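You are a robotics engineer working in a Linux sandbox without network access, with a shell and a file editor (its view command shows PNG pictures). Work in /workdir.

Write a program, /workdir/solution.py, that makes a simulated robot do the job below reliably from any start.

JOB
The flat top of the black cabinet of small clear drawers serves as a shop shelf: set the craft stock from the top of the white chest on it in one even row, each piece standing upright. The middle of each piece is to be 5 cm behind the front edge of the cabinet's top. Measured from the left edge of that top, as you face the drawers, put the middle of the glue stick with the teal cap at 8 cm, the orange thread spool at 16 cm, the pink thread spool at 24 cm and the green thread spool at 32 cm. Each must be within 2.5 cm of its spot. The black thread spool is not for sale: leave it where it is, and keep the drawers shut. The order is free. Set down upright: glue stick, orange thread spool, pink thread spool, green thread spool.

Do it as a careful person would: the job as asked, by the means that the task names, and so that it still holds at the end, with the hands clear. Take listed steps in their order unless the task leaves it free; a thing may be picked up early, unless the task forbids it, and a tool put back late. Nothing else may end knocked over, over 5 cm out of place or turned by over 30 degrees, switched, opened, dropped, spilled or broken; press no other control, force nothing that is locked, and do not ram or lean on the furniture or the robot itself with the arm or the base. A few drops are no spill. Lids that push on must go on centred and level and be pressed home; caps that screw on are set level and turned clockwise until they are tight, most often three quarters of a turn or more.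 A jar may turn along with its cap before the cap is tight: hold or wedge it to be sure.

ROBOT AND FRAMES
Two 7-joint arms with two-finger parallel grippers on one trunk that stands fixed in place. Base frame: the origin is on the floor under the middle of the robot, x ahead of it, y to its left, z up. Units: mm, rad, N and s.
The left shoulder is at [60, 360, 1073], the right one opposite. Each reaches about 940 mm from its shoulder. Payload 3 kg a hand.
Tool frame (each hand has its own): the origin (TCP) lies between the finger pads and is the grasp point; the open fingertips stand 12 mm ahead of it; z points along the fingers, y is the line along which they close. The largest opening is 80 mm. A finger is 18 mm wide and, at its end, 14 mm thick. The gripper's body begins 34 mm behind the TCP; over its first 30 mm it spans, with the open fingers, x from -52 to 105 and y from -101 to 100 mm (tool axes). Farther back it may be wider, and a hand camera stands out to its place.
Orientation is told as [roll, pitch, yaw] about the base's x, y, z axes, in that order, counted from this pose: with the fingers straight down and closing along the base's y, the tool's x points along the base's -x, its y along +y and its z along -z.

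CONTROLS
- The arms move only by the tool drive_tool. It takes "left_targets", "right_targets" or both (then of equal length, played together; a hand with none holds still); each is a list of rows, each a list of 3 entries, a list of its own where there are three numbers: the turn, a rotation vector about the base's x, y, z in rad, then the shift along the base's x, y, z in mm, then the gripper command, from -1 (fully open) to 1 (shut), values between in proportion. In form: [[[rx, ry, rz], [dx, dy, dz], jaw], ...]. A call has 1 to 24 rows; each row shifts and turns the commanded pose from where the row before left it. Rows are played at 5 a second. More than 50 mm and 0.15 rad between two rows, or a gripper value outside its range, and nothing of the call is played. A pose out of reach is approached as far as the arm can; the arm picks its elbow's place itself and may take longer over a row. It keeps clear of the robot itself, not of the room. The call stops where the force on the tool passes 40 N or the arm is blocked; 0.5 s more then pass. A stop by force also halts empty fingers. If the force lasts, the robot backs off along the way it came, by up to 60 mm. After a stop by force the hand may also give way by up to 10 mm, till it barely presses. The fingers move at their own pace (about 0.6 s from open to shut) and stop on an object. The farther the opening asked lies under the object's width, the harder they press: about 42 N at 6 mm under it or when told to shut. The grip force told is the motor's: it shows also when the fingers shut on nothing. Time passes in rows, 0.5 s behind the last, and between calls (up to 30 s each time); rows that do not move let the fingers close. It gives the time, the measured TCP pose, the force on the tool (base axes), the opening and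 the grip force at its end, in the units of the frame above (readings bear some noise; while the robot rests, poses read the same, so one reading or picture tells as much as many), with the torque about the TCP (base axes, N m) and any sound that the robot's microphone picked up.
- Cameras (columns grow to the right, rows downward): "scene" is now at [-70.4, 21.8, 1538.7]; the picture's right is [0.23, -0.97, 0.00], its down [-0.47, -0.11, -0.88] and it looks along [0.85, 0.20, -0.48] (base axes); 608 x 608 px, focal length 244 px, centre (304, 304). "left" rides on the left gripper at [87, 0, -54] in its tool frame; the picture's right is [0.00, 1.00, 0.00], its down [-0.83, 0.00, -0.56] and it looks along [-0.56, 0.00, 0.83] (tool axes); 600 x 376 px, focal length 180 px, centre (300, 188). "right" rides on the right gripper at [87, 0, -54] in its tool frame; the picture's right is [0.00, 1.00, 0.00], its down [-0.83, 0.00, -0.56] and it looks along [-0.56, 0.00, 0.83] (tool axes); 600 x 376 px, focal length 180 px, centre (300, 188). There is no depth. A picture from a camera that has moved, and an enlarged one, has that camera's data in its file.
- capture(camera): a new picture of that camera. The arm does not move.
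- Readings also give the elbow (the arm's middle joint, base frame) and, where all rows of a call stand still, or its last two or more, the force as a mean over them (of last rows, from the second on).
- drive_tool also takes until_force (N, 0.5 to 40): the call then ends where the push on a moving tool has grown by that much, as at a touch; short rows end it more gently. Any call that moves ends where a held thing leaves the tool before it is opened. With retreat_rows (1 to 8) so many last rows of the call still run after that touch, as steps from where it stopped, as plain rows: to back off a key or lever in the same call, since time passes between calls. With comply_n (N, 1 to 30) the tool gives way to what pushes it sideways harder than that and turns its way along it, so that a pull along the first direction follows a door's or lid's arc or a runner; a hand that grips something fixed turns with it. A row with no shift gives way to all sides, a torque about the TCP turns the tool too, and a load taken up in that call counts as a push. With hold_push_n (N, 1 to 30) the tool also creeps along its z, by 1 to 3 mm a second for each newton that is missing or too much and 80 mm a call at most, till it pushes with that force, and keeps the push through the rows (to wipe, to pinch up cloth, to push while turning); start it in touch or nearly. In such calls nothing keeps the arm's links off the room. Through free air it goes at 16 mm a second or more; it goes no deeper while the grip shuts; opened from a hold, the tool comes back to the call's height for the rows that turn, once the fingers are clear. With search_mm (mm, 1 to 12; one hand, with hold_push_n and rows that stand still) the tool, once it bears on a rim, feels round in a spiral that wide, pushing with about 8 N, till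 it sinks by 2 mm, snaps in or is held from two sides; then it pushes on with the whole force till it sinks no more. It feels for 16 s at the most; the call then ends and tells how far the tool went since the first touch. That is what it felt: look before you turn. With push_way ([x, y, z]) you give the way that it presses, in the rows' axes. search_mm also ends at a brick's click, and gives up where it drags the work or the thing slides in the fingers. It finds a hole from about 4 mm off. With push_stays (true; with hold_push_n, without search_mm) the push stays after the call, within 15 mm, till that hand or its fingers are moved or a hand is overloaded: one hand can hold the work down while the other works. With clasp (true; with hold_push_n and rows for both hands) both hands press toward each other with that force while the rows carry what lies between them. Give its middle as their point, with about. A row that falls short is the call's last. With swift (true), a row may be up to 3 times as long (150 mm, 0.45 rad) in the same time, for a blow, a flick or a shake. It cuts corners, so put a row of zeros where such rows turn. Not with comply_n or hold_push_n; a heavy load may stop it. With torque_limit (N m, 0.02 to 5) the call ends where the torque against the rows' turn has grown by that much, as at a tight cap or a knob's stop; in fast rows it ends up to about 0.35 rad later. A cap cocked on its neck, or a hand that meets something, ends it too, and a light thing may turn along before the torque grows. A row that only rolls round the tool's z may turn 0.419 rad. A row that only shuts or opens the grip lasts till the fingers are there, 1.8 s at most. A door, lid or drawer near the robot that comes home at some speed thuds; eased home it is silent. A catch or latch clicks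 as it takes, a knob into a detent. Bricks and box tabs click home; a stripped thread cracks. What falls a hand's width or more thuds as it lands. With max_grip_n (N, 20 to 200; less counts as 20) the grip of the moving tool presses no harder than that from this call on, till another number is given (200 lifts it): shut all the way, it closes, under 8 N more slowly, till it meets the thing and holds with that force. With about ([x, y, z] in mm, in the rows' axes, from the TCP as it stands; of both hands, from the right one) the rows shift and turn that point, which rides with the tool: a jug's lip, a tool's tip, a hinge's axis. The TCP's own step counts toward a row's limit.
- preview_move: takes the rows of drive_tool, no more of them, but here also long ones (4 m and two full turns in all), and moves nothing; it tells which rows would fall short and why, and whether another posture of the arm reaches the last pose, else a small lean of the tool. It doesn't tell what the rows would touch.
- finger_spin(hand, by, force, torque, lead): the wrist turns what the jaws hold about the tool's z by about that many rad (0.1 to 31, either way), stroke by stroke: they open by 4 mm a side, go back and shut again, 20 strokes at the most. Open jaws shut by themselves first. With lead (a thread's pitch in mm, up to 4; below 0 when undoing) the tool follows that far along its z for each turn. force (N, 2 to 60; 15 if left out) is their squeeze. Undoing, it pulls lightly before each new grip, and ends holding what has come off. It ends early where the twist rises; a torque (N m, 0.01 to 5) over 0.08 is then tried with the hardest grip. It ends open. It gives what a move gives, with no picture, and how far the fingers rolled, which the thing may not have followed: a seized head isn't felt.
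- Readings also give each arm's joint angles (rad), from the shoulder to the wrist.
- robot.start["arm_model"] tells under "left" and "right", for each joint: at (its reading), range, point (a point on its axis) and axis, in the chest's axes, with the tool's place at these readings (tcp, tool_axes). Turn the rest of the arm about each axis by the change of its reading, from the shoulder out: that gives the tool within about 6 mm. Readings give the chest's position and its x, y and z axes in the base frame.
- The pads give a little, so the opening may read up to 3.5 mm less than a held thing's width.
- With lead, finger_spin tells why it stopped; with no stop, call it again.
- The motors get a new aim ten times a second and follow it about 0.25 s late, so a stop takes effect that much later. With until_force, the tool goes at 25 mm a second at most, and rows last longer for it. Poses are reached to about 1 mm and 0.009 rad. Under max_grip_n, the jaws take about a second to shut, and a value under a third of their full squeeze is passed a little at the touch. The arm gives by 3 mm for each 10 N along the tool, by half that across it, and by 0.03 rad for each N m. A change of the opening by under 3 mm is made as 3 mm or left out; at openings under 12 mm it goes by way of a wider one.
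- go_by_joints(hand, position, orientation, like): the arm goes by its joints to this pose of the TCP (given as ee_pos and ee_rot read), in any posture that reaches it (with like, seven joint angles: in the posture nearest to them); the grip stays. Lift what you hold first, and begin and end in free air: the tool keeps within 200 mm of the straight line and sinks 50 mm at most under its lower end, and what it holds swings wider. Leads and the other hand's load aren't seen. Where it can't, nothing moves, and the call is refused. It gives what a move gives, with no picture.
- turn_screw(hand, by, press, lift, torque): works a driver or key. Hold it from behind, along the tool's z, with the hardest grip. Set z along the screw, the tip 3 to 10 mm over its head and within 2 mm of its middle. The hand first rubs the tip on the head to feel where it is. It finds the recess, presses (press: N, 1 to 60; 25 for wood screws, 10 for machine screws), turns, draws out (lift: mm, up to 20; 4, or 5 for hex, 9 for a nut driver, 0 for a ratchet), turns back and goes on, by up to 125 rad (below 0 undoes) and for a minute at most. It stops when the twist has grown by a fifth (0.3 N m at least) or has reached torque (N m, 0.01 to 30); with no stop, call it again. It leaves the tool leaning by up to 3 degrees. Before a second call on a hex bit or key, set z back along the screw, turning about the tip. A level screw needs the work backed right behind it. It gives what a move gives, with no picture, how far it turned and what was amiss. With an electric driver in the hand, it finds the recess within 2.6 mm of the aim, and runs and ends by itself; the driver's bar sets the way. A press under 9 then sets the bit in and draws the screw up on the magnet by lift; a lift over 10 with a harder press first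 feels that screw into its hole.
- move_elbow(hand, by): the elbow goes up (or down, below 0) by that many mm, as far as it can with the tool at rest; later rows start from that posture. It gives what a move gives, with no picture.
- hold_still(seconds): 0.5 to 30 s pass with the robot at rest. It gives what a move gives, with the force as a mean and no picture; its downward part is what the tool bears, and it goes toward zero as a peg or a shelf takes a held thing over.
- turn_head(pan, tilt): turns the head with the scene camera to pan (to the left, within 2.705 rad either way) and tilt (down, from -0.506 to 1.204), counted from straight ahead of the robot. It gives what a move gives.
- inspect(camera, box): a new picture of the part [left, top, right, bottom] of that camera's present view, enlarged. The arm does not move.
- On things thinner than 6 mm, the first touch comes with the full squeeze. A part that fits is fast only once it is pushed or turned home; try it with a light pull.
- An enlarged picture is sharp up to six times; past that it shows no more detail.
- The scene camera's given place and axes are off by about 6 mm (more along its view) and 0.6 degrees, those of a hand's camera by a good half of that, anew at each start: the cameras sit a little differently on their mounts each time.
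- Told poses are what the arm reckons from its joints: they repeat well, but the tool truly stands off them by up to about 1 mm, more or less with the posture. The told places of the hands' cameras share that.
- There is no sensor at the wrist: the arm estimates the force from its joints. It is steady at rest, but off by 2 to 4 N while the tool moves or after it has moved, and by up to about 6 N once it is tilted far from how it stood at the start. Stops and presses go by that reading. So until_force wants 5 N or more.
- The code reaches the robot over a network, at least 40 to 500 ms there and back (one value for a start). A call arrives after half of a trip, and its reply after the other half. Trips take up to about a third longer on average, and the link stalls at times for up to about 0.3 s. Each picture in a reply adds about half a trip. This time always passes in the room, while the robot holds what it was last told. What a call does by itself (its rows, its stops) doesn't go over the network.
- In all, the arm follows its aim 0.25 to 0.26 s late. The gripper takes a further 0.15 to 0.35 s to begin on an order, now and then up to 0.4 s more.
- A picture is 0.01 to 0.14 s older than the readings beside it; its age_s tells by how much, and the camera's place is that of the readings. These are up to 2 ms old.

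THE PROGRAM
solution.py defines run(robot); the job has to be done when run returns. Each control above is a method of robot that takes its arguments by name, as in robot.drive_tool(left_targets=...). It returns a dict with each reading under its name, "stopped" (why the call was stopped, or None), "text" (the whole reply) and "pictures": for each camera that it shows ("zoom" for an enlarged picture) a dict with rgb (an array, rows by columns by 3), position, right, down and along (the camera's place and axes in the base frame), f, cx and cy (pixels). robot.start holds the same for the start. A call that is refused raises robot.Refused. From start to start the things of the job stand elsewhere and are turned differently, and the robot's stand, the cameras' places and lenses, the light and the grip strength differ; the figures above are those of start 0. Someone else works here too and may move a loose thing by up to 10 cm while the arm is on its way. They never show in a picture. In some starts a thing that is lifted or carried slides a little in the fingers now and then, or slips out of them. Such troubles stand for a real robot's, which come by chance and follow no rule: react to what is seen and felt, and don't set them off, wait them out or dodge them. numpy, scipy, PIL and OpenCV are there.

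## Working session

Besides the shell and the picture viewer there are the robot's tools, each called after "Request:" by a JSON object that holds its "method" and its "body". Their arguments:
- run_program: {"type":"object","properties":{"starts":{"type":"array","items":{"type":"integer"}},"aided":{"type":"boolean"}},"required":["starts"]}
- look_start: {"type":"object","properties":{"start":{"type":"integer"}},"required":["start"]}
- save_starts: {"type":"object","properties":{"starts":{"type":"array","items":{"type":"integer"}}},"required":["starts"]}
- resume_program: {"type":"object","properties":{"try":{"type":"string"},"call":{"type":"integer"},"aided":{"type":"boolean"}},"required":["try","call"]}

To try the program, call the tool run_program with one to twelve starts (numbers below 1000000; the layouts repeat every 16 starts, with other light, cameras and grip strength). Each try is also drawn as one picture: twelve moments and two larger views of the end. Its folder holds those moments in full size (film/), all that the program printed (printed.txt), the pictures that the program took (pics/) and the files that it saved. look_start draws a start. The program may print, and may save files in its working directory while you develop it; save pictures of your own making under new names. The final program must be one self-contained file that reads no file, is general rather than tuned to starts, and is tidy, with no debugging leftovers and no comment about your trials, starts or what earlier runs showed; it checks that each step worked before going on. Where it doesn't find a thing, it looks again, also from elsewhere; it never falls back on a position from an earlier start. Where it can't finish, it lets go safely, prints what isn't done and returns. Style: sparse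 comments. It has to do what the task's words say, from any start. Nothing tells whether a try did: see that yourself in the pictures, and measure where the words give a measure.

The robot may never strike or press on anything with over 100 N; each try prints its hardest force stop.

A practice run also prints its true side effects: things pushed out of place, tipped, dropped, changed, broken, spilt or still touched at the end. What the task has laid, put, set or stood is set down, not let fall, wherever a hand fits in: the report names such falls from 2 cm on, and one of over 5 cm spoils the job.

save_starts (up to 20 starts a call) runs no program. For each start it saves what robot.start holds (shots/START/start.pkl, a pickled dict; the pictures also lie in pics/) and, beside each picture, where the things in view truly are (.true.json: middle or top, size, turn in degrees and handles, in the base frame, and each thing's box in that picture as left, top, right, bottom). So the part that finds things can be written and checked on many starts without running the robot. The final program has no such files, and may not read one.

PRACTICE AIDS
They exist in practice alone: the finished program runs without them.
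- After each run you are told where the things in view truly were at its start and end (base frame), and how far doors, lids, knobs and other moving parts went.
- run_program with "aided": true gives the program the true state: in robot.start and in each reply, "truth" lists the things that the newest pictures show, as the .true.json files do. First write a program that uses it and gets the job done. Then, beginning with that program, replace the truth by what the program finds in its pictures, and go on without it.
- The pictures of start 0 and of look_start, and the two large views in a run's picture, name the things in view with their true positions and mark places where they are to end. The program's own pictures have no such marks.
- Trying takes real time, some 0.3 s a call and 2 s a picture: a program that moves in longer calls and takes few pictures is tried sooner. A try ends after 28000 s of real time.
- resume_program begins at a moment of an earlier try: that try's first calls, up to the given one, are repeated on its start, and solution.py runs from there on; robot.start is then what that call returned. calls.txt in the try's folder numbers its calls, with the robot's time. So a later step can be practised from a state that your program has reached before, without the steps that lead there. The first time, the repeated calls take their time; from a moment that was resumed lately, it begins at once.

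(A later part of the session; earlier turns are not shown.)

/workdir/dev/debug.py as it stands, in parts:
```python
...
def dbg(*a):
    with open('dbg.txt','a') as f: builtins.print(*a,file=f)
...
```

Request:
{"method": "run_program", "body": {"starts": [1], "aided": true}}

```text
start 1: the program ran to its end; ended at 171 s after 103 calls; force stops 0; side effects: glue tipped; picture: runs/010_start1/film.png
truly, at the start (base frame, mm): glue stick middle [614.0, 360.0, 861.0], turned -90.0 degrees; button cabinet top top [908.0, 200.0, 1120.0], turned -90.0 degrees; thread spool middle [724.0, 328.0, 841.0], turned 146.0 degrees; thread spool middle [665.0, 141.0, 841.0], turned 170.0 degrees; thread spool middle [691.0, 30.0, 841.0], turned -172.0 degrees
truly, at the end (base frame, mm): glue stick middle [769.0, 371.0, 833.0], turned -49.0 degrees; button cabinet top top [908.0, 200.0, 1120.0], turned -90.0 degrees; thread spool middle [878.0, 241.0, 1141.0], turned 130.0 degrees; thread spool middle [878.0, 161.0, 1141.0], turned 170.0 degrees; thread spool middle [879.0, 80.0, 1141.0], turned 107.0 degrees; top second button cabinet drawer middle [903.0, 248.0, 1068.0], slid to 0.0 (shut 0.0, open 125.0); top third button cabinet drawer middle [903.0, 151.0, 1068.0], slid to 0.0 (shut 0.0, open 125.0); top left button cabinet drawer middle [903.0, 345.0, 1068.0], slid to 0.0 (shut 0.0, open 125.0); second second button cabinet drawer middle [903.0, 248.0, 995.0], slid to 0.0 (shut 0.0, open 125.0); second third button cabinet drawer middle [903.0, 151.0, 995.0], slid to 0.0 (shut 0.0, open 125.0); top right button cabinet drawer middle [903.0, 54.0, 1068.0], slid to 0.0 (shut 0.0, open 125.0); second left button cabinet drawer middle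 [903.0, 345.0, 995.0], slid to 0.0 (shut 0.0, open 125.0); second right button cabinet drawer middle [903.0, 54.0, 995.0], slid to 0.0 (shut 0.0, open 125.0); third second button cabinet drawer middle [903.0, 248.0, 922.0], slid to 0.0 (shut 0.0, open 125.0); third third button cabinet drawer middle [903.0, 151.0, 922.0], slid to 0.0 (shut 0.0, open 125.0); third left button cabinet drawer middle [903.0, 345.0, 922.0], slid to 0.0 (shut 0.0, open 125.0)
truly, parts that move: pattern book front half turns from 0 (shut) to 180 (open) degrees: -0 at the start, -0 to -0 on the way, -0 at the end; top third button cabinet drawer slides from 0 (shut) to 125 (open) mm: 0 at the start, 0 to 0 on the way, 0 at the end; top second button cabinet drawer slides from 0 (shut) to 125 (open) mm: 0 at the start, 0 to 0 on the way, 0 at the end; top left button cabinet drawer slides from 0 (shut) to 125 (open) mm: 0 at the start, 0 to 0 on the way, 0 at the end; second second button cabinet drawer slides from 0 (shut) to 125 (open) mm: 0 at the start, 0 to 0 on the way, 0 at the end; top right button cabinet drawer slides from 0 (shut) to 125 (open) mm: 0 at the start, 0 to 0 on the way, 0 at the end; second third button cabinet drawer slides from 0 (shut) to 125 (open) mm: 0 at the start, 0 to 0 on the way, 0 at the end; second left button cabinet drawer slides from 0 (shut) to 125 (open) mm: 0 at the start, 0 to 0 on the way, 0 at the end
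the hand stopped on its way: stopped in row 7 (left hand): the held thing left the tool; t
Not done: the glue stick is not standing in its place.
```

```bash
cd /workdir; cat runs/010_start1/dbg.txt
```

```text
cabinet [ 828.1  402.9 1115. ] 0.2 mount [ 86.2  -0.3 -55.4]
cabinet [ 827.5  400.8 1116.7] -0.1 mount [ 86.2  -0.3 -55.4]
survey gre [691.1  27.6 838.2] [  0.   0. 100.] | pin [664.5 139.2 838.2] [  0.   0. 100.] | ora [723.5 327.4 838.2] [  0.   0. 100.] | glu [612.8 360.2 862.2] [  0.   0. 100.] | bla [604.2 -21.2 838.2] [  0.   0. 100.] |
move green thread spool room 14 14 [690.2  26.1 843.2  35.   60. ] [ 875.6   81.4 1143.2   35.   -22.5] t28
  look#4 t39 [690.  25. 963.  35.  60.] w52.1 gre [690.3  30.3 838.2] [  0.   0. 100.] true [691.0, 30.0, 841.0] tilt 0 intool [-66.3  -2.3 102.9]
  look#5 t41 [690.  29. 903.  35.  60.] w52.1 gre [690.8  30.4 838.2] [  0.   0. 100.] true [691.0, 30.0, 841.0] tilt 0 intool [-34.7   1.1  51.4]
  look#6 t43 [690.  29. 843.  35.  60.] w52.1 gre [690.4  30.  838.2] [  0.   0. 100.] true [691.0, 30.0, 841.0] tilt 0 intool [0.2 0.8 2.4]
  look#7 t56 [ 765.   82. 1189.   35.  -23.] w16.1 gre [ 767.2   80.8 1183.8] [-11.   5.  99.] held dmid [0.4 0.1 0.5] ang 7 true [766.0, 81.0, 1184.0] tilt 8 intool [-1.9  0.4  4.7]
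  look#8 t59 [ 876.   81. 1164.   35.  -23.] w16.1 gre [ 877.4   79.9 1159.3] [-11.   4.  99.] held dmid [-0.   0.1  0.3] ang 7 true [877.0, 80.0, 1160.0] tilt 7 intool [-1.4  0.2  4.5]
  touch [-0.6 -0.1  4.3] [-1.1, -0.1, 2.3]
  look#9 t63 [ 875.   81. 1148.   35.  -22.] w16.1 gre [ 876.9   80.4 1142.3] [-11.   4.  99.] held dmid [0.1 0.1 0.3] ang 7 true [876.0, 81.0, 1143.0] tilt 8 intool [-1.7 -0.1  4.3]
  look#10 t67 [ 844.   94. 1192.   35.  -22.] w52.1 gre [ 878.7   79.7 1138.2] [  0.   0. 100.] true [879.0, 80.0, 1141.0] tilt 0 intool [ 1.5 -0.1 63.8]
move pink thread spool room 14 14 [662.4 139.7 842.9  45.  -15. ] [ 875.2  161.3 1142.9   45.   -15. ] t70
  look#11 t74 [662. 139. 963.  45. -15.] w52.1 pin [664.1 140.3 838.2] [  0.   0. 100.] true [665.0, 141.0, 841.0] tilt 0 intool [-84.4  -3.1  88.1]
  look#12 t75 [662. 141. 904.  45. -15.] w52.1 pin [664.1 141.3 838.2] [  0.   0. 100.] true [665.0, 141.0, 841.0] tilt 0 intool [-42.6  -0.7  46. ]
  look#13 t78 [662. 142. 842.  45. -15.] w52.1 pin [664.  141.7 838.2] [  0.   0. 100.] true [665.0, 141.0, 841.0] tilt 0 intool [1.  0.3 2.7]
  look#14 t89 [ 765.  161. 1188.   45.  -15.] w15.8 pin [ 766.   160.7 1183.5] [  6.  -2. 100.] held dmid [-0.7  0.  -1. ] ang 3 true [768.0, 160.0, 1188.0] tilt 0 intool [2.2 0.1 2.1]
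  look#15 t92 [ 875.  161. 1165.   45.  -15.] w15.8 pin [ 875.6  161.1 1160.7] [10. -3. 99.] held dmid [-0.6 -0.  -1.6] ang 6 true [877.0, 160.0, 1164.0] tilt 0 intool [1.2 0.6 2. ]
  touch [ 0.   0.1 -1.3] [-0.5, -2.1, 1.6]
  look#16 t95 [ 875.  161. 1142.   45.  -15.] w15.8 pin [ 875.4  161.4 1138. ] [13. -3. 99.] held dmid [-0.7 -0.  -2.1] ang 8 true [878.0, 161.0, 1141.0] tilt 0 intool [ 1.6 -0.3  2.4]
  look#17 t99 [ 835.  171. 1185.   45.  -15.] w51.8 pin [ 877.4  160.8 1138.2] [  0.   0. 100.] true [878.0, 161.0, 1141.0] tilt 0 intool [ 0.6 -1.5 62.4]
move orange thread spool room 15 11 [722.3 327.1 843.5  25.   15. ] [ 876.1  240.7 1143.5   25.     0. ] t102
  look#18 t105 [723. 327. 963.  25.  15.] w51.8 ora [724.  327.9 838.2] [  0.   0. 100.] true [724.0, 328.0, 841.0] tilt 0 intool [-49.6  -1.2 111.3]
  look#19 t108 [723. 328. 904.  25.  15.] w51.8 ora [722.8 328.7 838.2] [  0.   0. 100.] true [724.0, 328.0, 841.0] tilt 0 intool [-25.7   0.   57.3]
  look#20 t110 [721. 328. 843.  25.  15.] w51.8 ora [721.9 327.9 838.2] [  0.   0. 100.] true [724.0, 328.0, 841.0] tilt 0 intool [1.6 0.7 2.6]
  look#21 t122 [ 766.  241. 1189.   25.   -0.] w16.1 ora [ 767.5  240.8 1186.3] [  6.  -1. 100.] held dmid [ 1.1 -0.  -2.5] ang 3 true [769.0, 241.0, 1188.0] tilt 0 intool [ 2.1 -0.2  1.9]
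  look#22 t125 [ 876.  241. 1166.   25.   -0.] w16.1 ora [ 877.8  241.4 1164.2] [  5.   0. 100.] held dmid [ 1.9 -0.  -2.5] ang 3 true [878.0, 241.0, 1165.0] tilt 0 intool [1.4 0.4 2.1]
  touch [ 0.1 -0.3 -0.5] [0.4, -0.3, 1.7]
  look#23 t128 [ 876.  240. 1143.   25.   -0.] w16.1 ora [ 878.   240.7 1141. ] [  5.   0. 100.] held dmid [ 1.8 -0.3 -2.7] ang 3 true [878.0, 241.0, 1142.0] tilt 0 intool [ 1.2 -0.6  1.7]
  look#24 t132 [ 851.  241. 1197.   25.   -0.] w52.1 ora [ 878.3  240.  1138.2] [  0.   0. 100.] true [878.0, 241.0, 1141.0] tilt 0 intool [ 1.1 -0.2 62.4]
move glue stick room 18 18 [610.6 358.9 872.2  60.   30. ] [ 874.8  320.7 1172.2   60.     0. ] t135
  look#25 t138 [610. 359. 992.  60.  30.] w52.1 glu [614.1 360.  862.2] [  0.   0. 100.] true [614.0, 360.0, 861.0] tilt 0 intool [-111.8    0.5   69. ]
  look#26 t140 [612. 359. 932.  60.  30.] w52.1 glu [614.3 360.1 862.2] [  0.   0. 100.] true [614.0, 360.0, 861.0] tilt 0 intool [-60.5  -0.3  37.6]
  look#27 t143 [612. 359. 873.  60.  30.] w52.1 glu [613.1 360.4 862.2] [  0.   0. 100.] true [614.0, 360.0, 861.0] tilt 0 intool [-8.9 -0.1  8.2]
  STOP stopped in row 7 (left hand): the held thing left the tool; the commanded pose is now the measured one [ 627.3  310.4 1056.3   60.2   19.6] 0.0 [ 0.7 -0.1 -0.6  2.4 -2.   0.5 -1. ]
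!! the hand stopped on its way: stopped in row 7 (left hand): the held thing left the tool; the commanded pose is now the measured one
survey gre [ 881.9   78.1 1138.2] [  0.   0. 100.] | pin [ 879.9  160.2 1138.2] [  0.   0. 100.] | ora [ 880.   241.3 1138.2] [  0.   0. 100.] | glu [772.8 375.3 828.9] [75. 66.  0.] | bla [604.3 -21.  838.2] [  0.   0. 100.] |
move none t164
!! Not done: the glue stick is not standing in its place.
```

```bash
cd /workdir; sed -n '84,96p' runs/010_start1/calls.txt | cut -c1-260; cat runs/010_start1/printed.txt | cut -c1-300; cat runs/006_start1/dbg.txt | grep -v joints | cut -c1-120 | grep -E "lifted|before|above|spool|stick"; cat runs/006_start2/dbg.txt | grep -E "lifted|before|above|spool|stick" | cut -c1-120
```

```text
84 140.3 s capture
85 142.9 s drive_tool
86 142.9 s capture
87 145.1 s drive_tool
88 147.3 s drive_tool
89 149.0 s drive_tool
90 150.6 s drive_tool
91 152.6 s drive_tool
92 154.7 s drive_tool
93 154.8 s capture
94 155.0 s inspect
95 158.2 s drive_tool
96 158.3 s capture
the hand stopped on its way: stopped in row 7 (left hand): the held thing left the tool; t
Not done: the glue stick is not standing in its place.
   MOVED black thread spool [611. -20. 820.] [604.0, -20.0, 841.0] 0
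green thread spool 16.5 [690.  29. 846.  35.  60.] [ 876.   81. 1146.   35.  -22.]
    lifted in tool [-0.3  0.6  3.5] tilt 2 at [691.0, 30.0, 963.0] w 16.1 t 36.2
    before in tool [0.5 0.3 3.6] tilt 2 at [769.0, 79.0, 1189.0] w 16.1 t 41.6
    above in tool [ 0.2 -1.3  3.1] tilt 2 at [879.0, 81.0, 1166.0] w 16.1 t 44.2
pink thread spool 16.3 [663. 141. 846.  40.   0.] [ 876.  160. 1146.   40.  -15.]
    lifted in tool [-2.   0.1  4. ] tilt 0 at [664.0, 140.0, 962.0] w 16.1 t 66.8
    before in tool [-2.1 -0.1  4.1] tilt 7 at [767.0, 161.0, 1187.0] w 16.1 t 70.9
    above in tool [-1.7  0.3  3.9] tilt 8 at [877.0, 160.0, 1164.0] w 16.1 t 73.2
orange thread spool 16.9 [723. 328. 847.  25.   0.] [ 877.  240. 1147.   25.  -15.]
    lifted in tool [-1.5  0.2  4.4] tilt 0 at [723.0, 328.0, 962.0] w 16.1 t 94.1
    before in tool [-1.5  0.5  4. ] tilt 1 at [767.0, 240.0, 1188.0] w 16.1 t 98.5
    above in tool [-1.9 -0.1  5.5] tilt 0 at [878.0, 240.0, 1163.0] w 16.1 t 100.8
glue stick 18.0 [612. 359. 876.  60.  30.] [ 875.  320. 1176.   60.    0.]
    lifted in tool [-11.7   0.3   8.7] tilt 1 at [614.0, 360.0, 981.0] w 23.9 t 122.0
    before in tool [-11.1   0.9   9.2] tilt 0 at [767.0, 319.0, 1207.0] w 23.9 t 126.5
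    above in tool [-10.9  -0.1   9.1] tilt 0 at [878.0, 320.0, 1183.0] w 23.9 t 128.9
   MOVED black thread spool [611. -20. 820.] [591.0, -20.0, 841.0] 0
orange thread spool 16.5 [572. 270. 846.  35.   0.] [ 876.  240. 1146.   35.   -8.]
    lifted in tool [-1.4 -0.1  3.3] tilt 2 at [573.0, 270.0, 963.0] w 16.2 t 39.9
    before in tool [-1.1 -0.2  4.3] tilt 2 at [768.0, 240.0, 1187.0] w 16.2 t 44.4
    above in tool [-0.6  0.2  3.9] tilt 1 at [877.0, 240.0, 1165.0] w 16.2 t 47.0
glue stick 18.0 [599. 359. 876.  60.  30.] [ 875.  320. 1176.   60.    0.]
    lifted in tool [-10.9   0.4   9.6] tilt 0 at [601.0, 360.0, 982.0] w 24.0 t 71.6
    before in tool [-10.9   0.2   8.9] tilt 0 at [768.0, 320.0, 1206.0] w 24.0 t 76.7
    above in tool [-11.4  -0.3   9.9] tilt 0 at [878.0, 320.0, 1183.0] w 24.0 t 79.3
green thread spool 7.0 [642.  33. 846.  35.  15.] [ 876.   81. 1146.   35.  -22.]
    lifted in tool [-0.6 -0.2  4.7] tilt 1 at [644.0, 34.0, 962.0] w 15.9 t 104.4
    before in tool [-1.6 -0.8  4.8] tilt 0 at [769.0, 80.0, 1187.0] w 15.9 t 110.1
    above in tool [-0.5 -0.7  4.3] tilt 1 at [878.0, 80.0, 1164.0] w 15.9 t 112.8
pink thread spool 13.9 [679.  82. 846.  40.  15.] [ 876.  160. 1146.   40.    0.]
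    lifted in tool [-0.6  0.2  3.7] tilt 1 at [681.0, 82.0, 963.0] w 16.2 t 138.1
    before in tool [-1.2 -0.7  3. ] tilt 1 at [767.0, 160.0, 1188.0] w 16.2 t 142.9
    above in tool [-1.7 -0.   3.7] tilt 1 at [877.0, 161.0, 1165.0] w 16.2 t 145.6
```

View /workdir/runs/010_start1/film.png

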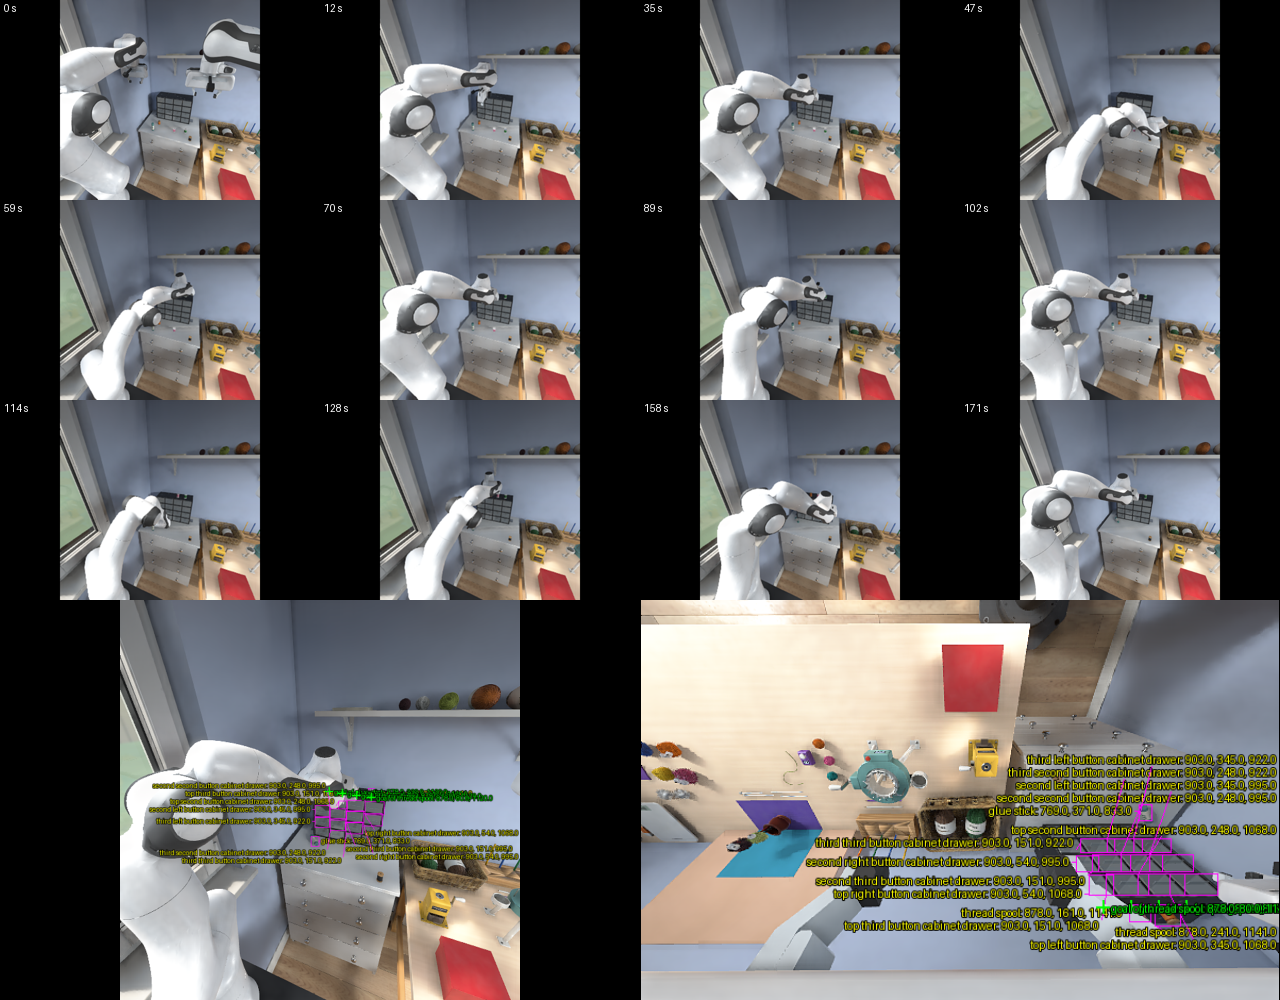

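Request:
{"method": "run_program", "body": {"starts": [16,18,19,20,21,22,23,24], "aided": true}}

```text
start 16: the program ran to its end; ended at 367 s after 210 calls; force stops 0; side effects: glue tipped; thread spool tipped; glue on the floor; glue/cap on the floor; thread spool on the floor; picture: runs/011_start16/film.png
truly, at the start (base frame, mm): glue stick middle [621.0, 410.0, 861.0], turned -90.0 degrees; button cabinet top top [908.0, 250.0, 1120.0], turned -90.0 degrees; thread spool middle [591.0, 336.0, 841.0], turned -106.0 degrees; thread spool middle [573.0, 175.0, 841.0], turned 176.0 degrees; thread spool middle [734.0, 119.0, 841.0], turned -27.0 degrees; knitting pattern book middle [875.0, 250.0, 1543.0], turned -90.0 degrees; pattern book front half middle [875.0, 250.0, 1549.0], turned to -0.0 degrees (shut 0.0, open 180.0)
truly, at the end (base frame, mm): button cabinet top top [908.0, 250.0, 1120.0], turned -90.0 degrees; thread spool middle [887.0, 208.0, 1141.0], turned 170.0 degrees; thread spool middle [880.0, 130.0, 1141.0], turned -42.0 degrees; top second button cabinet drawer middle [903.0, 299.0, 1068.0], slid to 0.0 (shut 0.0, open 125.0); top third button cabinet drawer middle [903.0, 202.0, 1068.0], slid to 0.0 (shut 0.0, open 125.0); top left button cabinet drawer middle [903.0, 396.0, 1068.0], slid to 0.0 (shut 0.0, open 125.0); second second button cabinet drawer middle [903.0, 299.0, 995.0], slid to 0.0 (shut 0.0, open 125.0); second third button cabinet drawer middle [903.0, 202.0, 995.0], slid to 0.0 (shut 0.0, open 125.0); top right button cabinet drawer middle [903.0, 105.0, 1068.0], slid to 0.0 (shut 0.0, open 125.0); second left button cabinet drawer middle [903.0, 396.0, 995.0], slid to -0.0 (shut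 0.0, open 125.0); second right button cabinet drawer middle [903.0, 105.0, 995.0], slid to 0.0 (shut 0.0, open 125.0); third second button cabinet drawer middle [903.0, 299.0, 922.0], slid to 0.0 (shut 0.0, open 125.0); third third button cabinet drawer middle [903.0, 202.0, 922.0], slid to 0.0 (shut 0.0, open 125.0); third left button cabinet drawer middle [903.0, 396.0, 922.0], slid to 0.0 (shut 0.0, open 125.0); third right button cabinet drawer middle [903.0, 105.0, 922.0], slid to 0.0 (shut 0.0, open 125.0); bottom second button cabinet drawer middle [903.0, 299.0, 849.0], slid to 0.0 (shut 0.0, open 125.0)
truly, parts that move: pattern book front half turns from 0 (shut) to 180 (open) degrees: -0 at the start, -0 to -0 on the way, -0 at the end; top second button cabinet drawer slides from 0 (shut) to 125 (open) mm: 0 at the start, 0 to 0 on the way, 0 at the end; top third button cabinet drawer slides from 0 (shut) to 125 (open) mm: 0 at the start, 0 to 0 on the way, 0 at the end; top left button cabinet drawer slides from 0 (shut) to 125 (open) mm: 0 at the start, 0 to 0 on the way, 0 at the end; top right button cabinet drawer slides from 0 (shut) to 125 (open) mm: 0 at the start, 0 to 0 on the way, 0 at the end; second second button cabinet drawer slides from 0 (shut) to 125 (open) mm: 0 at the start, 0 to 0 on the way, 0 at the end; second third button cabinet drawer slides from 0 (shut) to 125 (open) mm: 0 at the start, 0 to 0 on the way, 0 at the end; second left button cabinet drawer slides from 0 (shut) to 125 (open) mm: 0 at the start, 0 to 0 on the way, -0 at the end
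the pink thread spool slid in the fingers
the hand stopped on its way: stopped in row 24 (left hand): the held thing left the tool; 
the hand stopped on its way: stopped in row 13 (left hand): the held thing left the tool; 
the orange thread spool is not where it was
the orange thread spool is not where it was
the orange thread spool is not where it was
the orange thread spool is not where it was
Not done: the glue stick was not found.
Not done: the orange thread spool is not standing in its place.

start 18: the program ran to its end; ended at 193 s after 119 calls; force stops 0; side effects: thread spool tipped; thread spool on the floor; thread spool on the floor; picture: runs/011_start18/film.png
truly, at the start (base frame, mm): glue stick middle [601.0, 360.0, 861.0], turned -90.0 degrees; button cabinet top top [908.0, 200.0, 1120.0], turned -90.0 degrees; thread spool middle [574.0, 270.0, 841.0], turned -103.0 degrees; thread spool middle [681.0, 82.0, 841.0], turned 77.0 degrees; thread spool middle [644.0, 33.0, 841.0], turned 0.0 degrees; part-used ball of yarn middle [820.0, -10.0, 1561.0], turned 50.0 degrees; right window sash middle [142.0, 652.0, 1540.0], turned to 0.0 degrees (shut 0.0, open 80.0); part-used ball of yarn middle [880.0, -80.0, 1565.0], turned -20.0 degrees
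truly, at the end (base frame, mm): glue stick middle [879.0, 320.0, 1161.0], turned -120.0 degrees; button cabinet top top [908.0, 200.0, 1120.0], turned -90.0 degrees; thread spool middle [878.0, 240.0, 1141.0], turned -126.0 degrees; thread spool middle [175.0, 186.0, 14.0], turned 163.0 degrees; glue stick cap middle [879.0, 320.0, 1200.0], turned -120.0 degrees; top second button cabinet drawer middle [903.0, 249.0, 1068.0], slid to 0.0 (shut 0.0, open 125.0); top third button cabinet drawer middle [903.0, 152.0, 1068.0], slid to 0.0 (shut 0.0, open 125.0); top left button cabinet drawer middle [903.0, 346.0, 1068.0], slid to 0.0 (shut 0.0, open 125.0); second second button cabinet drawer middle [903.0, 249.0, 995.0], slid to 0.0 (shut 0.0, open 125.0); second third button cabinet drawer middle [903.0, 152.0, 995.0], slid to 0.0 (shut 0.0, open 125.0); top right button cabinet drawer middle [903.0, 55.0, 1068.0], slid to 0.0 (shut 0.0, open 125.0); second left button cabinet drawer middle [903.0, 346.0, 995.0], slid to 0.0 (shut 0.0, open 125.0); second right button cabinet drawer middle [903.0, 55.0, 995.0], slid to 0.0 (shut 0.0, open 125.0); third second button cabinet drawer middle [903.0, 249.0, 922.0], slid to 0.0 (shut 0.0, open 125.0); third third button cabinet drawer middle [903.0, 152.0, 922.0], slid to 0.0 (shut 0.0, open 125.0); third left button cabinet drawer middle [903.0, 346.0, 922.0], slid to 0.0 (shut 0.0, open 125.0)
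truly, parts that move: right window sash turns from 0 (shut) to 80 (open) degrees: 0 at the start, 0 to 0 on the way, 0 at the end; pattern book front half turns from 0 (shut) to 180 (open) degrees: -0 at the start, -0 to -0 on the way, -0 at the end; top second button cabinet drawer slides from 0 (shut) to 125 (open) mm: 0 at the start, 0 to 0 on the way, 0 at the end; top third button cabinet drawer slides from 0 (shut) to 125 (open) mm: 0 at the start, 0 to 0 on the way, 0 at the end; top left button cabinet drawer slides from 0 (shut) to 125 (open) mm: 0 at the start, 0 to 0 on the way, 0 at the end; second second button cabinet drawer slides from 0 (shut) to 125 (open) mm: 0 at the start, 0 to 0 on the way, 0 at the end; top right button cabinet drawer slides from 0 (shut) to 125 (open) mm: 0 at the start, 0 to 0 on the way, 0 at the end; second third button cabinet drawer slides from 0 (shut) to 125 (open) mm: 0 at the start, 0 to 0 on the way, 0 at the end
the hand stopped on its way: stopped in row 16 (left hand): the held thing left the tool; 
the hand stopped on its way: stopped in row 9 (left hand): the held thing left the tool; t
Not done: the green thread spool was not found.
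Not done: the pink thread spool was not found.

start 19: the program ran to its end; ended at 218 s after 112 calls; force stops 0; side effects: none; picture: runs/011_start19/film.png
truly, at the start (base frame, mm): glue stick middle [585.0, 410.0, 861.0], turned -90.0 degrees; button cabinet top top [908.0, 250.0, 1120.0], turned -90.0 degrees; thread spool middle [624.0, 269.0, 841.0], turned 26.0 degrees; thread spool middle [597.0, 177.0, 841.0], turned -101.0 degrees; thread spool middle [648.0, 79.0, 841.0], turned -101.0 degrees; part-used ball of yarn middle [820.0, 40.0, 1561.0], turned 50.0 degrees
truly, at the end (base frame, mm): glue stick middle [877.0, 370.0, 1161.0], turned -112.0 degrees; button cabinet top top [908.0, 250.0, 1120.0], turned -90.0 degrees; thread spool middle [876.0, 290.0, 1141.0], turned 25.0 degrees; thread spool middle [876.0, 210.0, 1141.0], turned -108.0 degrees; thread spool middle [875.0, 134.0, 1141.0], turned -168.0 degrees; glue stick cap middle [877.0, 370.0, 1200.0], turned -112.0 degrees; top second button cabinet drawer middle [903.0, 298.0, 1068.0], slid to 0.0 (shut 0.0, open 125.0); top third button cabinet drawer middle [903.0, 201.0, 1068.0], slid to 0.0 (shut 0.0, open 125.0); top left button cabinet drawer middle [903.0, 395.0, 1068.0], slid to 0.0 (shut 0.0, open 125.0); second second button cabinet drawer middle [903.0, 298.0, 995.0], slid to 0.0 (shut 0.0, open 125.0); second third button cabinet drawer middle [903.0, 201.0, 995.0], slid to 0.0 (shut 0.0, open 125.0); top right button cabinet drawer middle [903.0, 104.0, 1068.0], slid to 0.0 (shut 0.0, open 125.0); second left button cabinet drawer middle [903.0, 395.0, 995.0], slid to 0.0 (shut 0.0, open 125.0); second right button cabinet drawer middle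 [903.0, 104.0, 995.0], slid to 0.0 (shut 0.0, open 125.0); third second button cabinet drawer middle [903.0, 298.0, 922.0], slid to 0.0 (shut 0.0, open 125.0); third third button cabinet drawer middle [903.0, 201.0, 922.0], slid to 0.0 (shut 0.0, open 125.0)
truly, parts that move: pattern book front half turns from 0 (shut) to 180 (open) degrees: -0 at the start, -0 to -0 on the way, -0 at the end; top third button cabinet drawer slides from 0 (shut) to 125 (open) mm: 0 at the start, 0 to 0 on the way, 0 at the end; top second button cabinet drawer slides from 0 (shut) to 125 (open) mm: 0 at the start, 0 to 0 on the way, 0 at the end; top left button cabinet drawer slides from 0 (shut) to 125 (open) mm: 0 at the start, 0 to 0 on the way, 0 at the end; top right button cabinet drawer slides from 0 (shut) to 125 (open) mm: 0 at the start, 0 to 0 on the way, 0 at the end; second second button cabinet drawer slides from 0 (shut) to 125 (open) mm: 0 at the start, 0 to 0 on the way, 0 at the end; second third button cabinet drawer slides from 0 (shut) to 125 (open) mm: 0 at the start, 0 to 0 on the way, 0 at the end; second left button cabinet drawer slides from 0 (shut) to 125 (open) mm: 0 at the start, 0 to 0 on the way, 0 at the end

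start 20: the program ran to its end; ended at 271 s after 130 calls; force stops 0; side effects: none; picture: runs/011_start20/film.png
truly, at the start (base frame, mm): glue stick middle [684.0, 410.0, 861.0], turned -90.0 degrees; button cabinet top top [908.0, 250.0, 1120.0], turned -90.0 degrees; thread spool middle [709.0, 357.0, 841.0], turned 90.0 degrees; thread spool middle [647.0, 189.0, 841.0], turned -180.0 degrees; thread spool middle [675.0, 116.0, 841.0], turned 14.0 degrees
truly, at the end (base frame, mm): glue stick middle [877.0, 370.0, 1161.0], turned -113.0 degrees; button cabinet top top [908.0, 250.0, 1120.0], turned -90.0 degrees; thread spool middle [878.0, 291.0, 1141.0], turned 14.0 degrees; thread spool middle [887.0, 210.0, 1141.0], turned 169.0 degrees; thread spool middle [879.0, 131.0, 1141.0], turned -60.0 degrees; glue stick cap middle [877.0, 370.0, 1200.0], turned -113.0 degrees; top second button cabinet drawer middle [903.0, 298.0, 1068.0], slid to 0.0 (shut 0.0, open 125.0); top third button cabinet drawer middle [903.0, 201.0, 1068.0], slid to 0.0 (shut 0.0, open 125.0); top left button cabinet drawer middle [903.0, 395.0, 1068.0], slid to 0.0 (shut 0.0, open 125.0); second second button cabinet drawer middle [903.0, 298.0, 995.0], slid to 0.0 (shut 0.0, open 125.0); second third button cabinet drawer middle [903.0, 201.0, 995.0], slid to 0.0 (shut 0.0, open 125.0); top right button cabinet drawer middle [903.0, 104.0, 1068.0], slid to 0.0 (shut 0.0, open 125.0); second left button cabinet drawer middle [903.0, 395.0, 995.0], slid to 0.0 (shut 0.0, open 125.0); second right button cabinet drawer middle [903.0, 104.0, 995.0], slid to 0.0 (shut 0.0, open 125.0); third second button cabinet drawer middle [903.0, 298.0, 922.0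], slid to 0.0 (shut 0.0, open 125.0); third third button cabinet drawer middle [903.0, 201.0, 922.0], slid to 0.0 (shut 0.0, open 125.0)
truly, parts that move: pattern book front half turns from 0 (shut) to 180 (open) degrees: -0 at the start, -0 to -0 on the way, -0 at the end; top third button cabinet drawer slides from 0 (shut) to 125 (open) mm: 0 at the start, 0 to 0 on the way, 0 at the end; top second button cabinet drawer slides from 0 (shut) to 125 (open) mm: 0 at the start, 0 to 0 on the way, 0 at the end; top left button cabinet drawer slides from 0 (shut) to 125 (open) mm: 0 at the start, 0 to 0 on the way, 0 at the end; second second button cabinet drawer slides from 0 (shut) to 125 (open) mm: 0 at the start, 0 to 0 on the way, 0 at the end; top right button cabinet drawer slides from 0 (shut) to 125 (open) mm: 0 at the start, 0 to 0 on the way, 0 at the end; second third button cabinet drawer slides from 0 (shut) to 125 (open) mm: 0 at the start, 0 to 0 on the way, 0 at the end; second left button cabinet drawer slides from 0 (shut) to 125 (open) mm: 0 at the start, 0 to 0 on the way, 0 at the end
the pink thread spool slid in the fingers
the green thread spool has moved
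the green thread spool has moved

start 21: the program ran to its end; ended at 245 s after 132 calls; force stops 0; side effects: none; picture: runs/011_start21/film.png
truly, at the start (base frame, mm): glue stick middle [667.0, 360.0, 861.0], turned -90.0 degrees; button cabinet top top [908.0, 200.0, 1120.0], turned -90.0 degrees; thread spool middle [717.0, 322.0, 841.0], turned 167.0 degrees; thread spool middle [681.0, 168.0, 841.0], turned -13.0 degrees; thread spool middle [589.0, 55.0, 841.0], turned 117.0 degrees; right window sash middle [142.0, 652.0, 1540.0], turned to 0.0 degrees (shut 0.0, open 80.0)
truly, at the end (base frame, mm): glue stick middle [878.0, 319.0, 1161.0], turned -121.0 degrees; button cabinet top top [908.0, 200.0, 1120.0], turned -90.0 degrees; thread spool middle [878.0, 240.0, 1141.0], turned 160.0 degrees; thread spool middle [878.0, 160.0, 1141.0], turned -28.0 degrees; thread spool middle [878.0, 80.0, 1141.0], turned 109.0 degrees; glue stick cap middle [878.0, 319.0, 1200.0], turned -121.0 degrees; top second button cabinet drawer middle [903.0, 248.0, 1068.0], slid to 0.0 (shut 0.0, open 125.0); top third button cabinet drawer middle [903.0, 151.0, 1068.0], slid to 0.0 (shut 0.0, open 125.0); top left button cabinet drawer middle [903.0, 345.0, 1068.0], slid to 0.0 (shut 0.0, open 125.0); second second button cabinet drawer middle [903.0, 248.0, 995.0], slid to 0.0 (shut 0.0, open 125.0); second third button cabinet drawer middle [903.0, 151.0, 995.0], slid to 0.0 (shut 0.0, open 125.0); top right button cabinet drawer middle [903.0, 54.0, 1068.0], slid to 0.0 (shut 0.0, open 125.0); second left button cabinet drawer middle [903.0, 345.0, 995.0], slid to 0.0 (shut 0.0, open 125.0); second right button cabinet drawer middle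 [903.0, 54.0, 995.0], slid to 0.0 (shut 0.0, open 125.0); third second button cabinet drawer middle [903.0, 248.0, 922.0], slid to 0.0 (shut 0.0, open 125.0); third third button cabinet drawer middle [903.0, 151.0, 922.0], slid to 0.0 (shut 0.0, open 125.0)
truly, parts that move: right window sash turns from 0 (shut) to 80 (open) degrees: 0 at the start, 0 to 0 on the way, 0 at the end; pattern book front half turns from 0 (shut) to 180 (open) degrees: -0 at the start, -0 to -0 on the way, -0 at the end; top second button cabinet drawer slides from 0 (shut) to 125 (open) mm: 0 at the start, 0 to 0 on the way, 0 at the end; top third button cabinet drawer slides from 0 (shut) to 125 (open) mm: 0 at the start, 0 to 0 on the way, 0 at the end; top left button cabinet drawer slides from 0 (shut) to 125 (open) mm: 0 at the start, 0 to 0 on the way, 0 at the end; top right button cabinet drawer slides from 0 (shut) to 125 (open) mm: 0 at the start, 0 to 0 on the way, 0 at the end; second second button cabinet drawer slides from 0 (shut) to 125 (open) mm: 0 at the start, 0 to 0 on the way, 0 at the end; second third button cabinet drawer slides from 0 (shut) to 125 (open) mm: 0 at the start, 0 to 0 on the way, 0 at the end
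the glue stick has moved
the glue stick has moved
the glue stick has moved
the glue stick has moved

start 22: the program ran to its end; ended at 272 s after 146 calls; force stops 0; side effects: none; picture: runs/011_start22/film.png
truly, at the start (base frame, mm): glue stick middle [672.0, 360.0, 861.0], turned -90.0 degrees; button cabinet top top [958.0, 200.0, 1120.0], turned -90.0 degrees; thread spool middle [775.0, 246.0, 841.0], turned -152.0 degrees; thread spool middle [711.0, 164.0, 841.0], turned 103.0 degrees; thread spool middle [781.0, 84.0, 841.0], turned 128.0 degrees
truly, at the end (base frame, mm): glue stick middle [923.0, 321.0, 1161.0], turned -120.0 degrees; button cabinet top top [958.0, 200.0, 1120.0], turned -90.0 degrees; thread spool middle [941.0, 239.0, 1141.0], turned -168.0 degrees; thread spool middle [931.0, 160.0, 1141.0], turned 87.0 degrees; thread spool middle [931.0, 79.0, 1141.0], turned 68.0 degrees; glue stick cap middle [923.0, 321.0, 1200.0], turned -120.0 degrees; top second button cabinet drawer middle [953.0, 248.0, 1068.0], slid to 0.0 (shut 0.0, open 125.0); top third button cabinet drawer middle [953.0, 151.0, 1068.0], slid to 0.0 (shut 0.0, open 125.0); top left button cabinet drawer middle [953.0, 345.0, 1068.0], slid to 0.0 (shut 0.0, open 125.0); second second button cabinet drawer middle [953.0, 248.0, 995.0], slid to 0.0 (shut 0.0, open 125.0); second third button cabinet drawer middle [953.0, 151.0, 995.0], slid to 0.0 (shut 0.0, open 125.0); top right button cabinet drawer middle [953.0, 54.0, 1068.0], slid to 0.0 (shut 0.0, open 125.0); second left button cabinet drawer middle [953.0, 345.0, 995.0], slid to 0.0 (shut 0.0, open 125.0); second right button cabinet drawer middle [953.0, 54.0, 995.0],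 slid to 0.0 (shut 0.0, open 125.0); third second button cabinet drawer middle [953.0, 248.0, 922.0], slid to 0.0 (shut 0.0, open 125.0); third third button cabinet drawer middle [953.0, 151.0, 922.0], slid to 0.0 (shut 0.0, open 125.0)
truly, parts that move: pattern book front half turns from 0 (shut) to 180 (open) degrees: -0 at the start, -0 to -0 on the way, -0 at the end; top second button cabinet drawer slides from 0 (shut) to 125 (open) mm: 0 at the start, 0 to 0 on the way, 0 at the end; top third button cabinet drawer slides from 0 (shut) to 125 (open) mm: 0 at the start, 0 to 0 on the way, 0 at the end; top left button cabinet drawer slides from 0 (shut) to 125 (open) mm: 0 at the start, 0 to 0 on the way, 0 at the end; top right button cabinet drawer slides from 0 (shut) to 125 (open) mm: 0 at the start, 0 to 0 on the way, 0 at the end; second second button cabinet drawer slides from 0 (shut) to 125 (open) mm: 0 at the start, 0 to 0 on the way, 0 at the end; second third button cabinet drawer slides from 0 (shut) to 125 (open) mm: 0 at the start, 0 to 0 on the way, 0 at the end; second left button cabinet drawer slides from 0 (shut) to 125 (open) mm: 0 at the start, 0 to 0 on the way, 0 at the end
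the glue stick has moved
the orange thread spool slid in the fingers
the orange thread spool has moved
the glue stick has moved
the glue stick has moved
the glue stick has moved
the glue stick has moved
the green thread spool has moved
the green thread spool has moved

start 23: the program ran to its end; ended at 185 s after 117 calls; force stops 0; side effects: none; picture: runs/011_start23/film.png
truly, at the start (base frame, mm): glue stick middle [615.0, 360.0, 861.0], turned -90.0 degrees; button cabinet top top [908.0, 200.0, 1120.0], turned -90.0 degrees; thread spool middle [578.0, 230.0, 841.0], turned -45.0 degrees; thread spool middle [599.0, 92.0, 841.0], turned -31.0 degrees; thread spool middle [676.0, 69.0, 841.0], turned 172.0 degrees; part-used ball of yarn middle [820.0, -10.0, 1561.0], turned 50.0 degrees; knitting pattern book middle [875.0, 200.0, 1543.0], turned -90.0 degrees; pattern book front half middle [875.0, 200.0, 1549.0], turned to -0.0 degrees (shut 0.0, open 180.0)
truly, at the end (base frame, mm): glue stick middle [879.0, 320.0, 1161.0], turned -120.0 degrees; button cabinet top top [908.0, 200.0, 1120.0], turned -90.0 degrees; thread spool middle [889.0, 237.0, 1141.0], turned -66.0 degrees; thread spool middle [879.0, 159.0, 1141.0], turned -31.0 degrees; thread spool middle [880.0, 79.0, 1141.0], turned 75.0 degrees; glue stick cap middle [879.0, 320.0, 1200.0], turned -120.0 degrees; top second button cabinet drawer middle [903.0, 249.0, 1068.0], slid to 0.0 (shut 0.0, open 125.0); top third button cabinet drawer middle [903.0, 152.0, 1068.0], slid to 0.0 (shut 0.0, open 125.0); top left button cabinet drawer middle [903.0, 346.0, 1068.0], slid to 0.0 (shut 0.0, open 125.0); second second button cabinet drawer middle [903.0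, 249.0, 995.0], slid to 0.0 (shut 0.0, open 125.0); second third button cabinet drawer middle [903.0, 152.0, 995.0], slid to 0.0 (shut 0.0, open 125.0); top right button cabinet drawer middle [903.0, 55.0, 1068.0], slid to 0.0 (shut 0.0, open 125.0); second left button cabinet drawer middle [903.0, 346.0, 995.0], slid to 0.0 (shut 0.0, open 125.0); second right button cabinet drawer middle [903.0, 55.0, 995.0], slid to 0.0 (shut 0.0, open 125.0); third second button cabinet drawer middle [903.0, 249.0, 922.0], slid to 0.0 (shut 0.0, open 125.0); third third button cabinet drawer middle [903.0, 152.0, 922.0], slid to 0.0 (shut 0.0, open 125.0)
truly, parts that move: pattern book front half turns from 0 (shut) to 180 (open) degrees: -0 at the start, -0 to -0 on the way, -0 at the end; top second button cabinet drawer slides from 0 (shut) to 125 (open) mm: 0 at the start, 0 to 0 on the way, 0 at the end; top third button cabinet drawer slides from 0 (shut) to 125 (open) mm: 0 at the start, 0 to 0 on the way, 0 at the end; top left button cabinet drawer slides from 0 (shut) to 125 (open) mm: 0 at the start, 0 to 0 on the way, 0 at the end; second second button cabinet drawer slides from 0 (shut) to 125 (open) mm: 0 at the start, 0 to 0 on the way, 0 at the end; top right button cabinet drawer slides from 0 (shut) to 125 (open) mm: 0 at the start, 0 to 0 on the way, 0 at the end; second third button cabinet drawer slides from 0 (shut) to 125 (open) mm: 0 at the start, 0 to 0 on the way, 0 at the end; second left button cabinet drawer slides from 0 (shut) to 125 (open) mm: 0 at the start, 0 to 0 on the way, 0 at the end
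the orange thread spool slid in the fingers
the orange thread spool has moved

start 24: the program ran to its end; ended at 239 s after 156 calls; force stops 0; side effects: none; picture: runs/011_start24/film.png
truly, at the start (base frame, mm): glue stick middle [722.0, 410.0, 861.0], turned -90.0 degrees; button cabinet top top [958.0, 250.0, 1120.0], turned -90.0 degrees; thread spool middle [736.0, 346.0, 841.0], turned 165.0 degrees; thread spool middle [627.0, 166.0, 841.0], turned -138.0 degrees; thread spool middle [833.0, 88.0, 841.0], turned -40.0 degrees
truly, at the end (base frame, mm): glue stick middle [928.0, 368.0, 1161.0], turned -120.0 degrees; button cabinet top top [958.0, 250.0, 1120.0], turned -90.0 degrees; thread spool middle [927.0, 288.0, 1141.0], turned 150.0 degrees; thread spool middle [934.0, 207.0, 1141.0], turned -146.0 degrees; thread spool middle [928.0, 129.0, 1141.0], turned -40.0 degrees; glue stick cap middle [928.0, 368.0, 1200.0], turned -120.0 degrees; top second button cabinet drawer middle [953.0, 299.0, 1068.0], slid to 0.0 (shut 0.0, open 125.0); top third button cabinet drawer middle [953.0, 202.0, 1068.0], slid to 0.0 (shut 0.0, open 125.0); top left button cabinet drawer middle [953.0, 396.0, 1068.0], slid to 0.0 (shut 0.0, open 125.0); second second button cabinet drawer middle [953.0, 299.0, 995.0], slid to 0.0 (shut 0.0, open 125.0); second third button cabinet drawer middle [953.0, 202.0, 995.0], slid to 0.0 (shut 0.0, open 125.0); top right button cabinet drawer middle [953.0, 105.0, 1068.0], slid to 0.0 (shut 0.0, open 125.0); second left button cabinet drawer middle [953.0, 396.0, 995.0], slid to 0.0 (shut 0.0, open 125.0); second right button cabinet drawer middle [953.0, 105.0, 995.0], slid to 0.0 (shut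 0.0, open 125.0); third second button cabinet drawer middle [953.0, 299.0, 922.0], slid to 0.0 (shut 0.0, open 125.0); third third button cabinet drawer middle [953.0, 202.0, 922.0], slid to 0.0 (shut 0.0, open 125.0)
truly, parts that move: pattern book front half turns from 0 (shut) to 180 (open) degrees: -0 at the start, -0 to -0 on the way, -0 at the end; top third button cabinet drawer slides from 0 (shut) to 125 (open) mm: 0 at the start, 0 to 0 on the way, 0 at the end; top second button cabinet drawer slides from 0 (shut) to 125 (open) mm: 0 at the start, 0 to 0 on the way, 0 at the end; top left button cabinet drawer slides from 0 (shut) to 125 (open) mm: 0 at the start, 0 to 0 on the way, 0 at the end; top right button cabinet drawer slides from 0 (shut) to 125 (open) mm: 0 at the start, 0 to 0 on the way, 0 at the end; second second button cabinet drawer slides from 0 (shut) to 125 (open) mm: 0 at the start, 0 to 0 on the way, 0 at the end; second third button cabinet drawer slides from 0 (shut) to 125 (open) mm: 0 at the start, 0 to 0 on the way, 0 at the end; second left button cabinet drawer slides from 0 (shut) to 125 (open) mm: 0 at the start, 0 to 0 on the way, 0 at the end
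the pink thread spool slid in the fingers
the glue stick has moved
the glue stick has moved
the orange thread spool slid in the fingers
the orange thread spool has moved
```

```bash
cd /workdir; cat > dev/brief.sh <<'E'
#!/bin/bash
# brief.sh NNN : events of a batch
for d in /workdir/runs/$1_start*; do echo "== $(basename $d) $(grep cabinet $d/dbg.txt | tail -1 | cut -c1-40)"; awk '/^move/{m=$2} /STOP|weak/{print m, substr($0,1,20), substr($0,index($0,"["),60)} /^!!/{print substr($0,1,100)}' $d/dbg.txt; done
E
chmod +x dev/brief.sh; dev/brief.sh 011
```

```text
== 011_start16 cabinet [ 829.7  450.5 1117.9] 0.1 mount
!! the pink thread spool slid in the fingers
orange   STOP stopped in ro [ 764.2  290.  1187.3   44.9    0.1] 0.0 [ 0.5  0.1 -0.4  1.
!! the hand stopped on its way: stopped in row 24 (left hand): the held thing left the tool; the com
glue   STOP stopped in ro [ 766.9  370.  1217.2   74.7    7.4] 0.0 [ 0.1  0.2 -0.2  1.
!! the hand stopped on its way: stopped in row 13 (left hand): the held thing left the tool; the com
!! the orange thread spool is not where it was
!! the orange thread spool is not where it was
!! the orange thread spool is not where it was
!! the orange thread spool is not where it was
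!! Not done: the glue stick was not found.
!! Not done: the orange thread spool is not standing in its place.
== 011_start18 cabinet [ 828.   400.7 1119.1] 0.0 mount
green   STOP stopped in ro [ 656.5  198.  1153.8   34.7    1.9] 0.0 [-0.1 -0.1  0.4  2.
!! the hand stopped on its way: stopped in row 16 (left hand): the held thing left the tool; the com
pink   STOP stopped in ro [ 705.8  194.5 1183.6   44.6    2.8] 0.0 [ 0.1  0.   0.1  2.
!! the hand stopped on its way: stopped in row 9 (left hand): the held thing left the tool; the comm
!! Not done: the green thread spool was not found.
!! Not done: the pink thread spool was not found.
== 011_start19 cabinet [ 826.4  450.1 1124. ] -0.2 moun
== 011_start20 cabinet [ 828.3  449.4 1118.6] 0.2 mount
!! the pink thread spool slid in the fingers
!! the green thread spool has moved
!! the green thread spool has moved
== 011_start21 cabinet [ 828.   400.2 1119.7] 0.1 mount
!! the glue stick has moved
!! the glue stick has moved
!! the glue stick has moved
!! the glue stick has moved
== 011_start22 cabinet [ 879.3  399.9 1117.7] 0.3 mount
!! the glue stick has moved
!! the orange thread spool slid in the fingers
!! the orange thread spool has moved
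!! the glue stick has moved
!! the glue stick has moved
!! the glue stick has moved
!! the glue stick has moved
!! the green thread spool has moved
!! the green thread spool has moved
== 011_start23 cabinet [ 829.1  399.8 1118.4] -0.0 moun
!! the orange thread spool slid in the fingers
!! the orange thread spool has moved
== 011_start24 cabinet [ 878.   448.1 1119.2] -0.1 moun
!! the pink thread spool slid in the fingers
!! the glue stick has moved
!! the glue stick has moved
!! the orange thread spool slid in the fingers
!! the orange thread spool has moved
```

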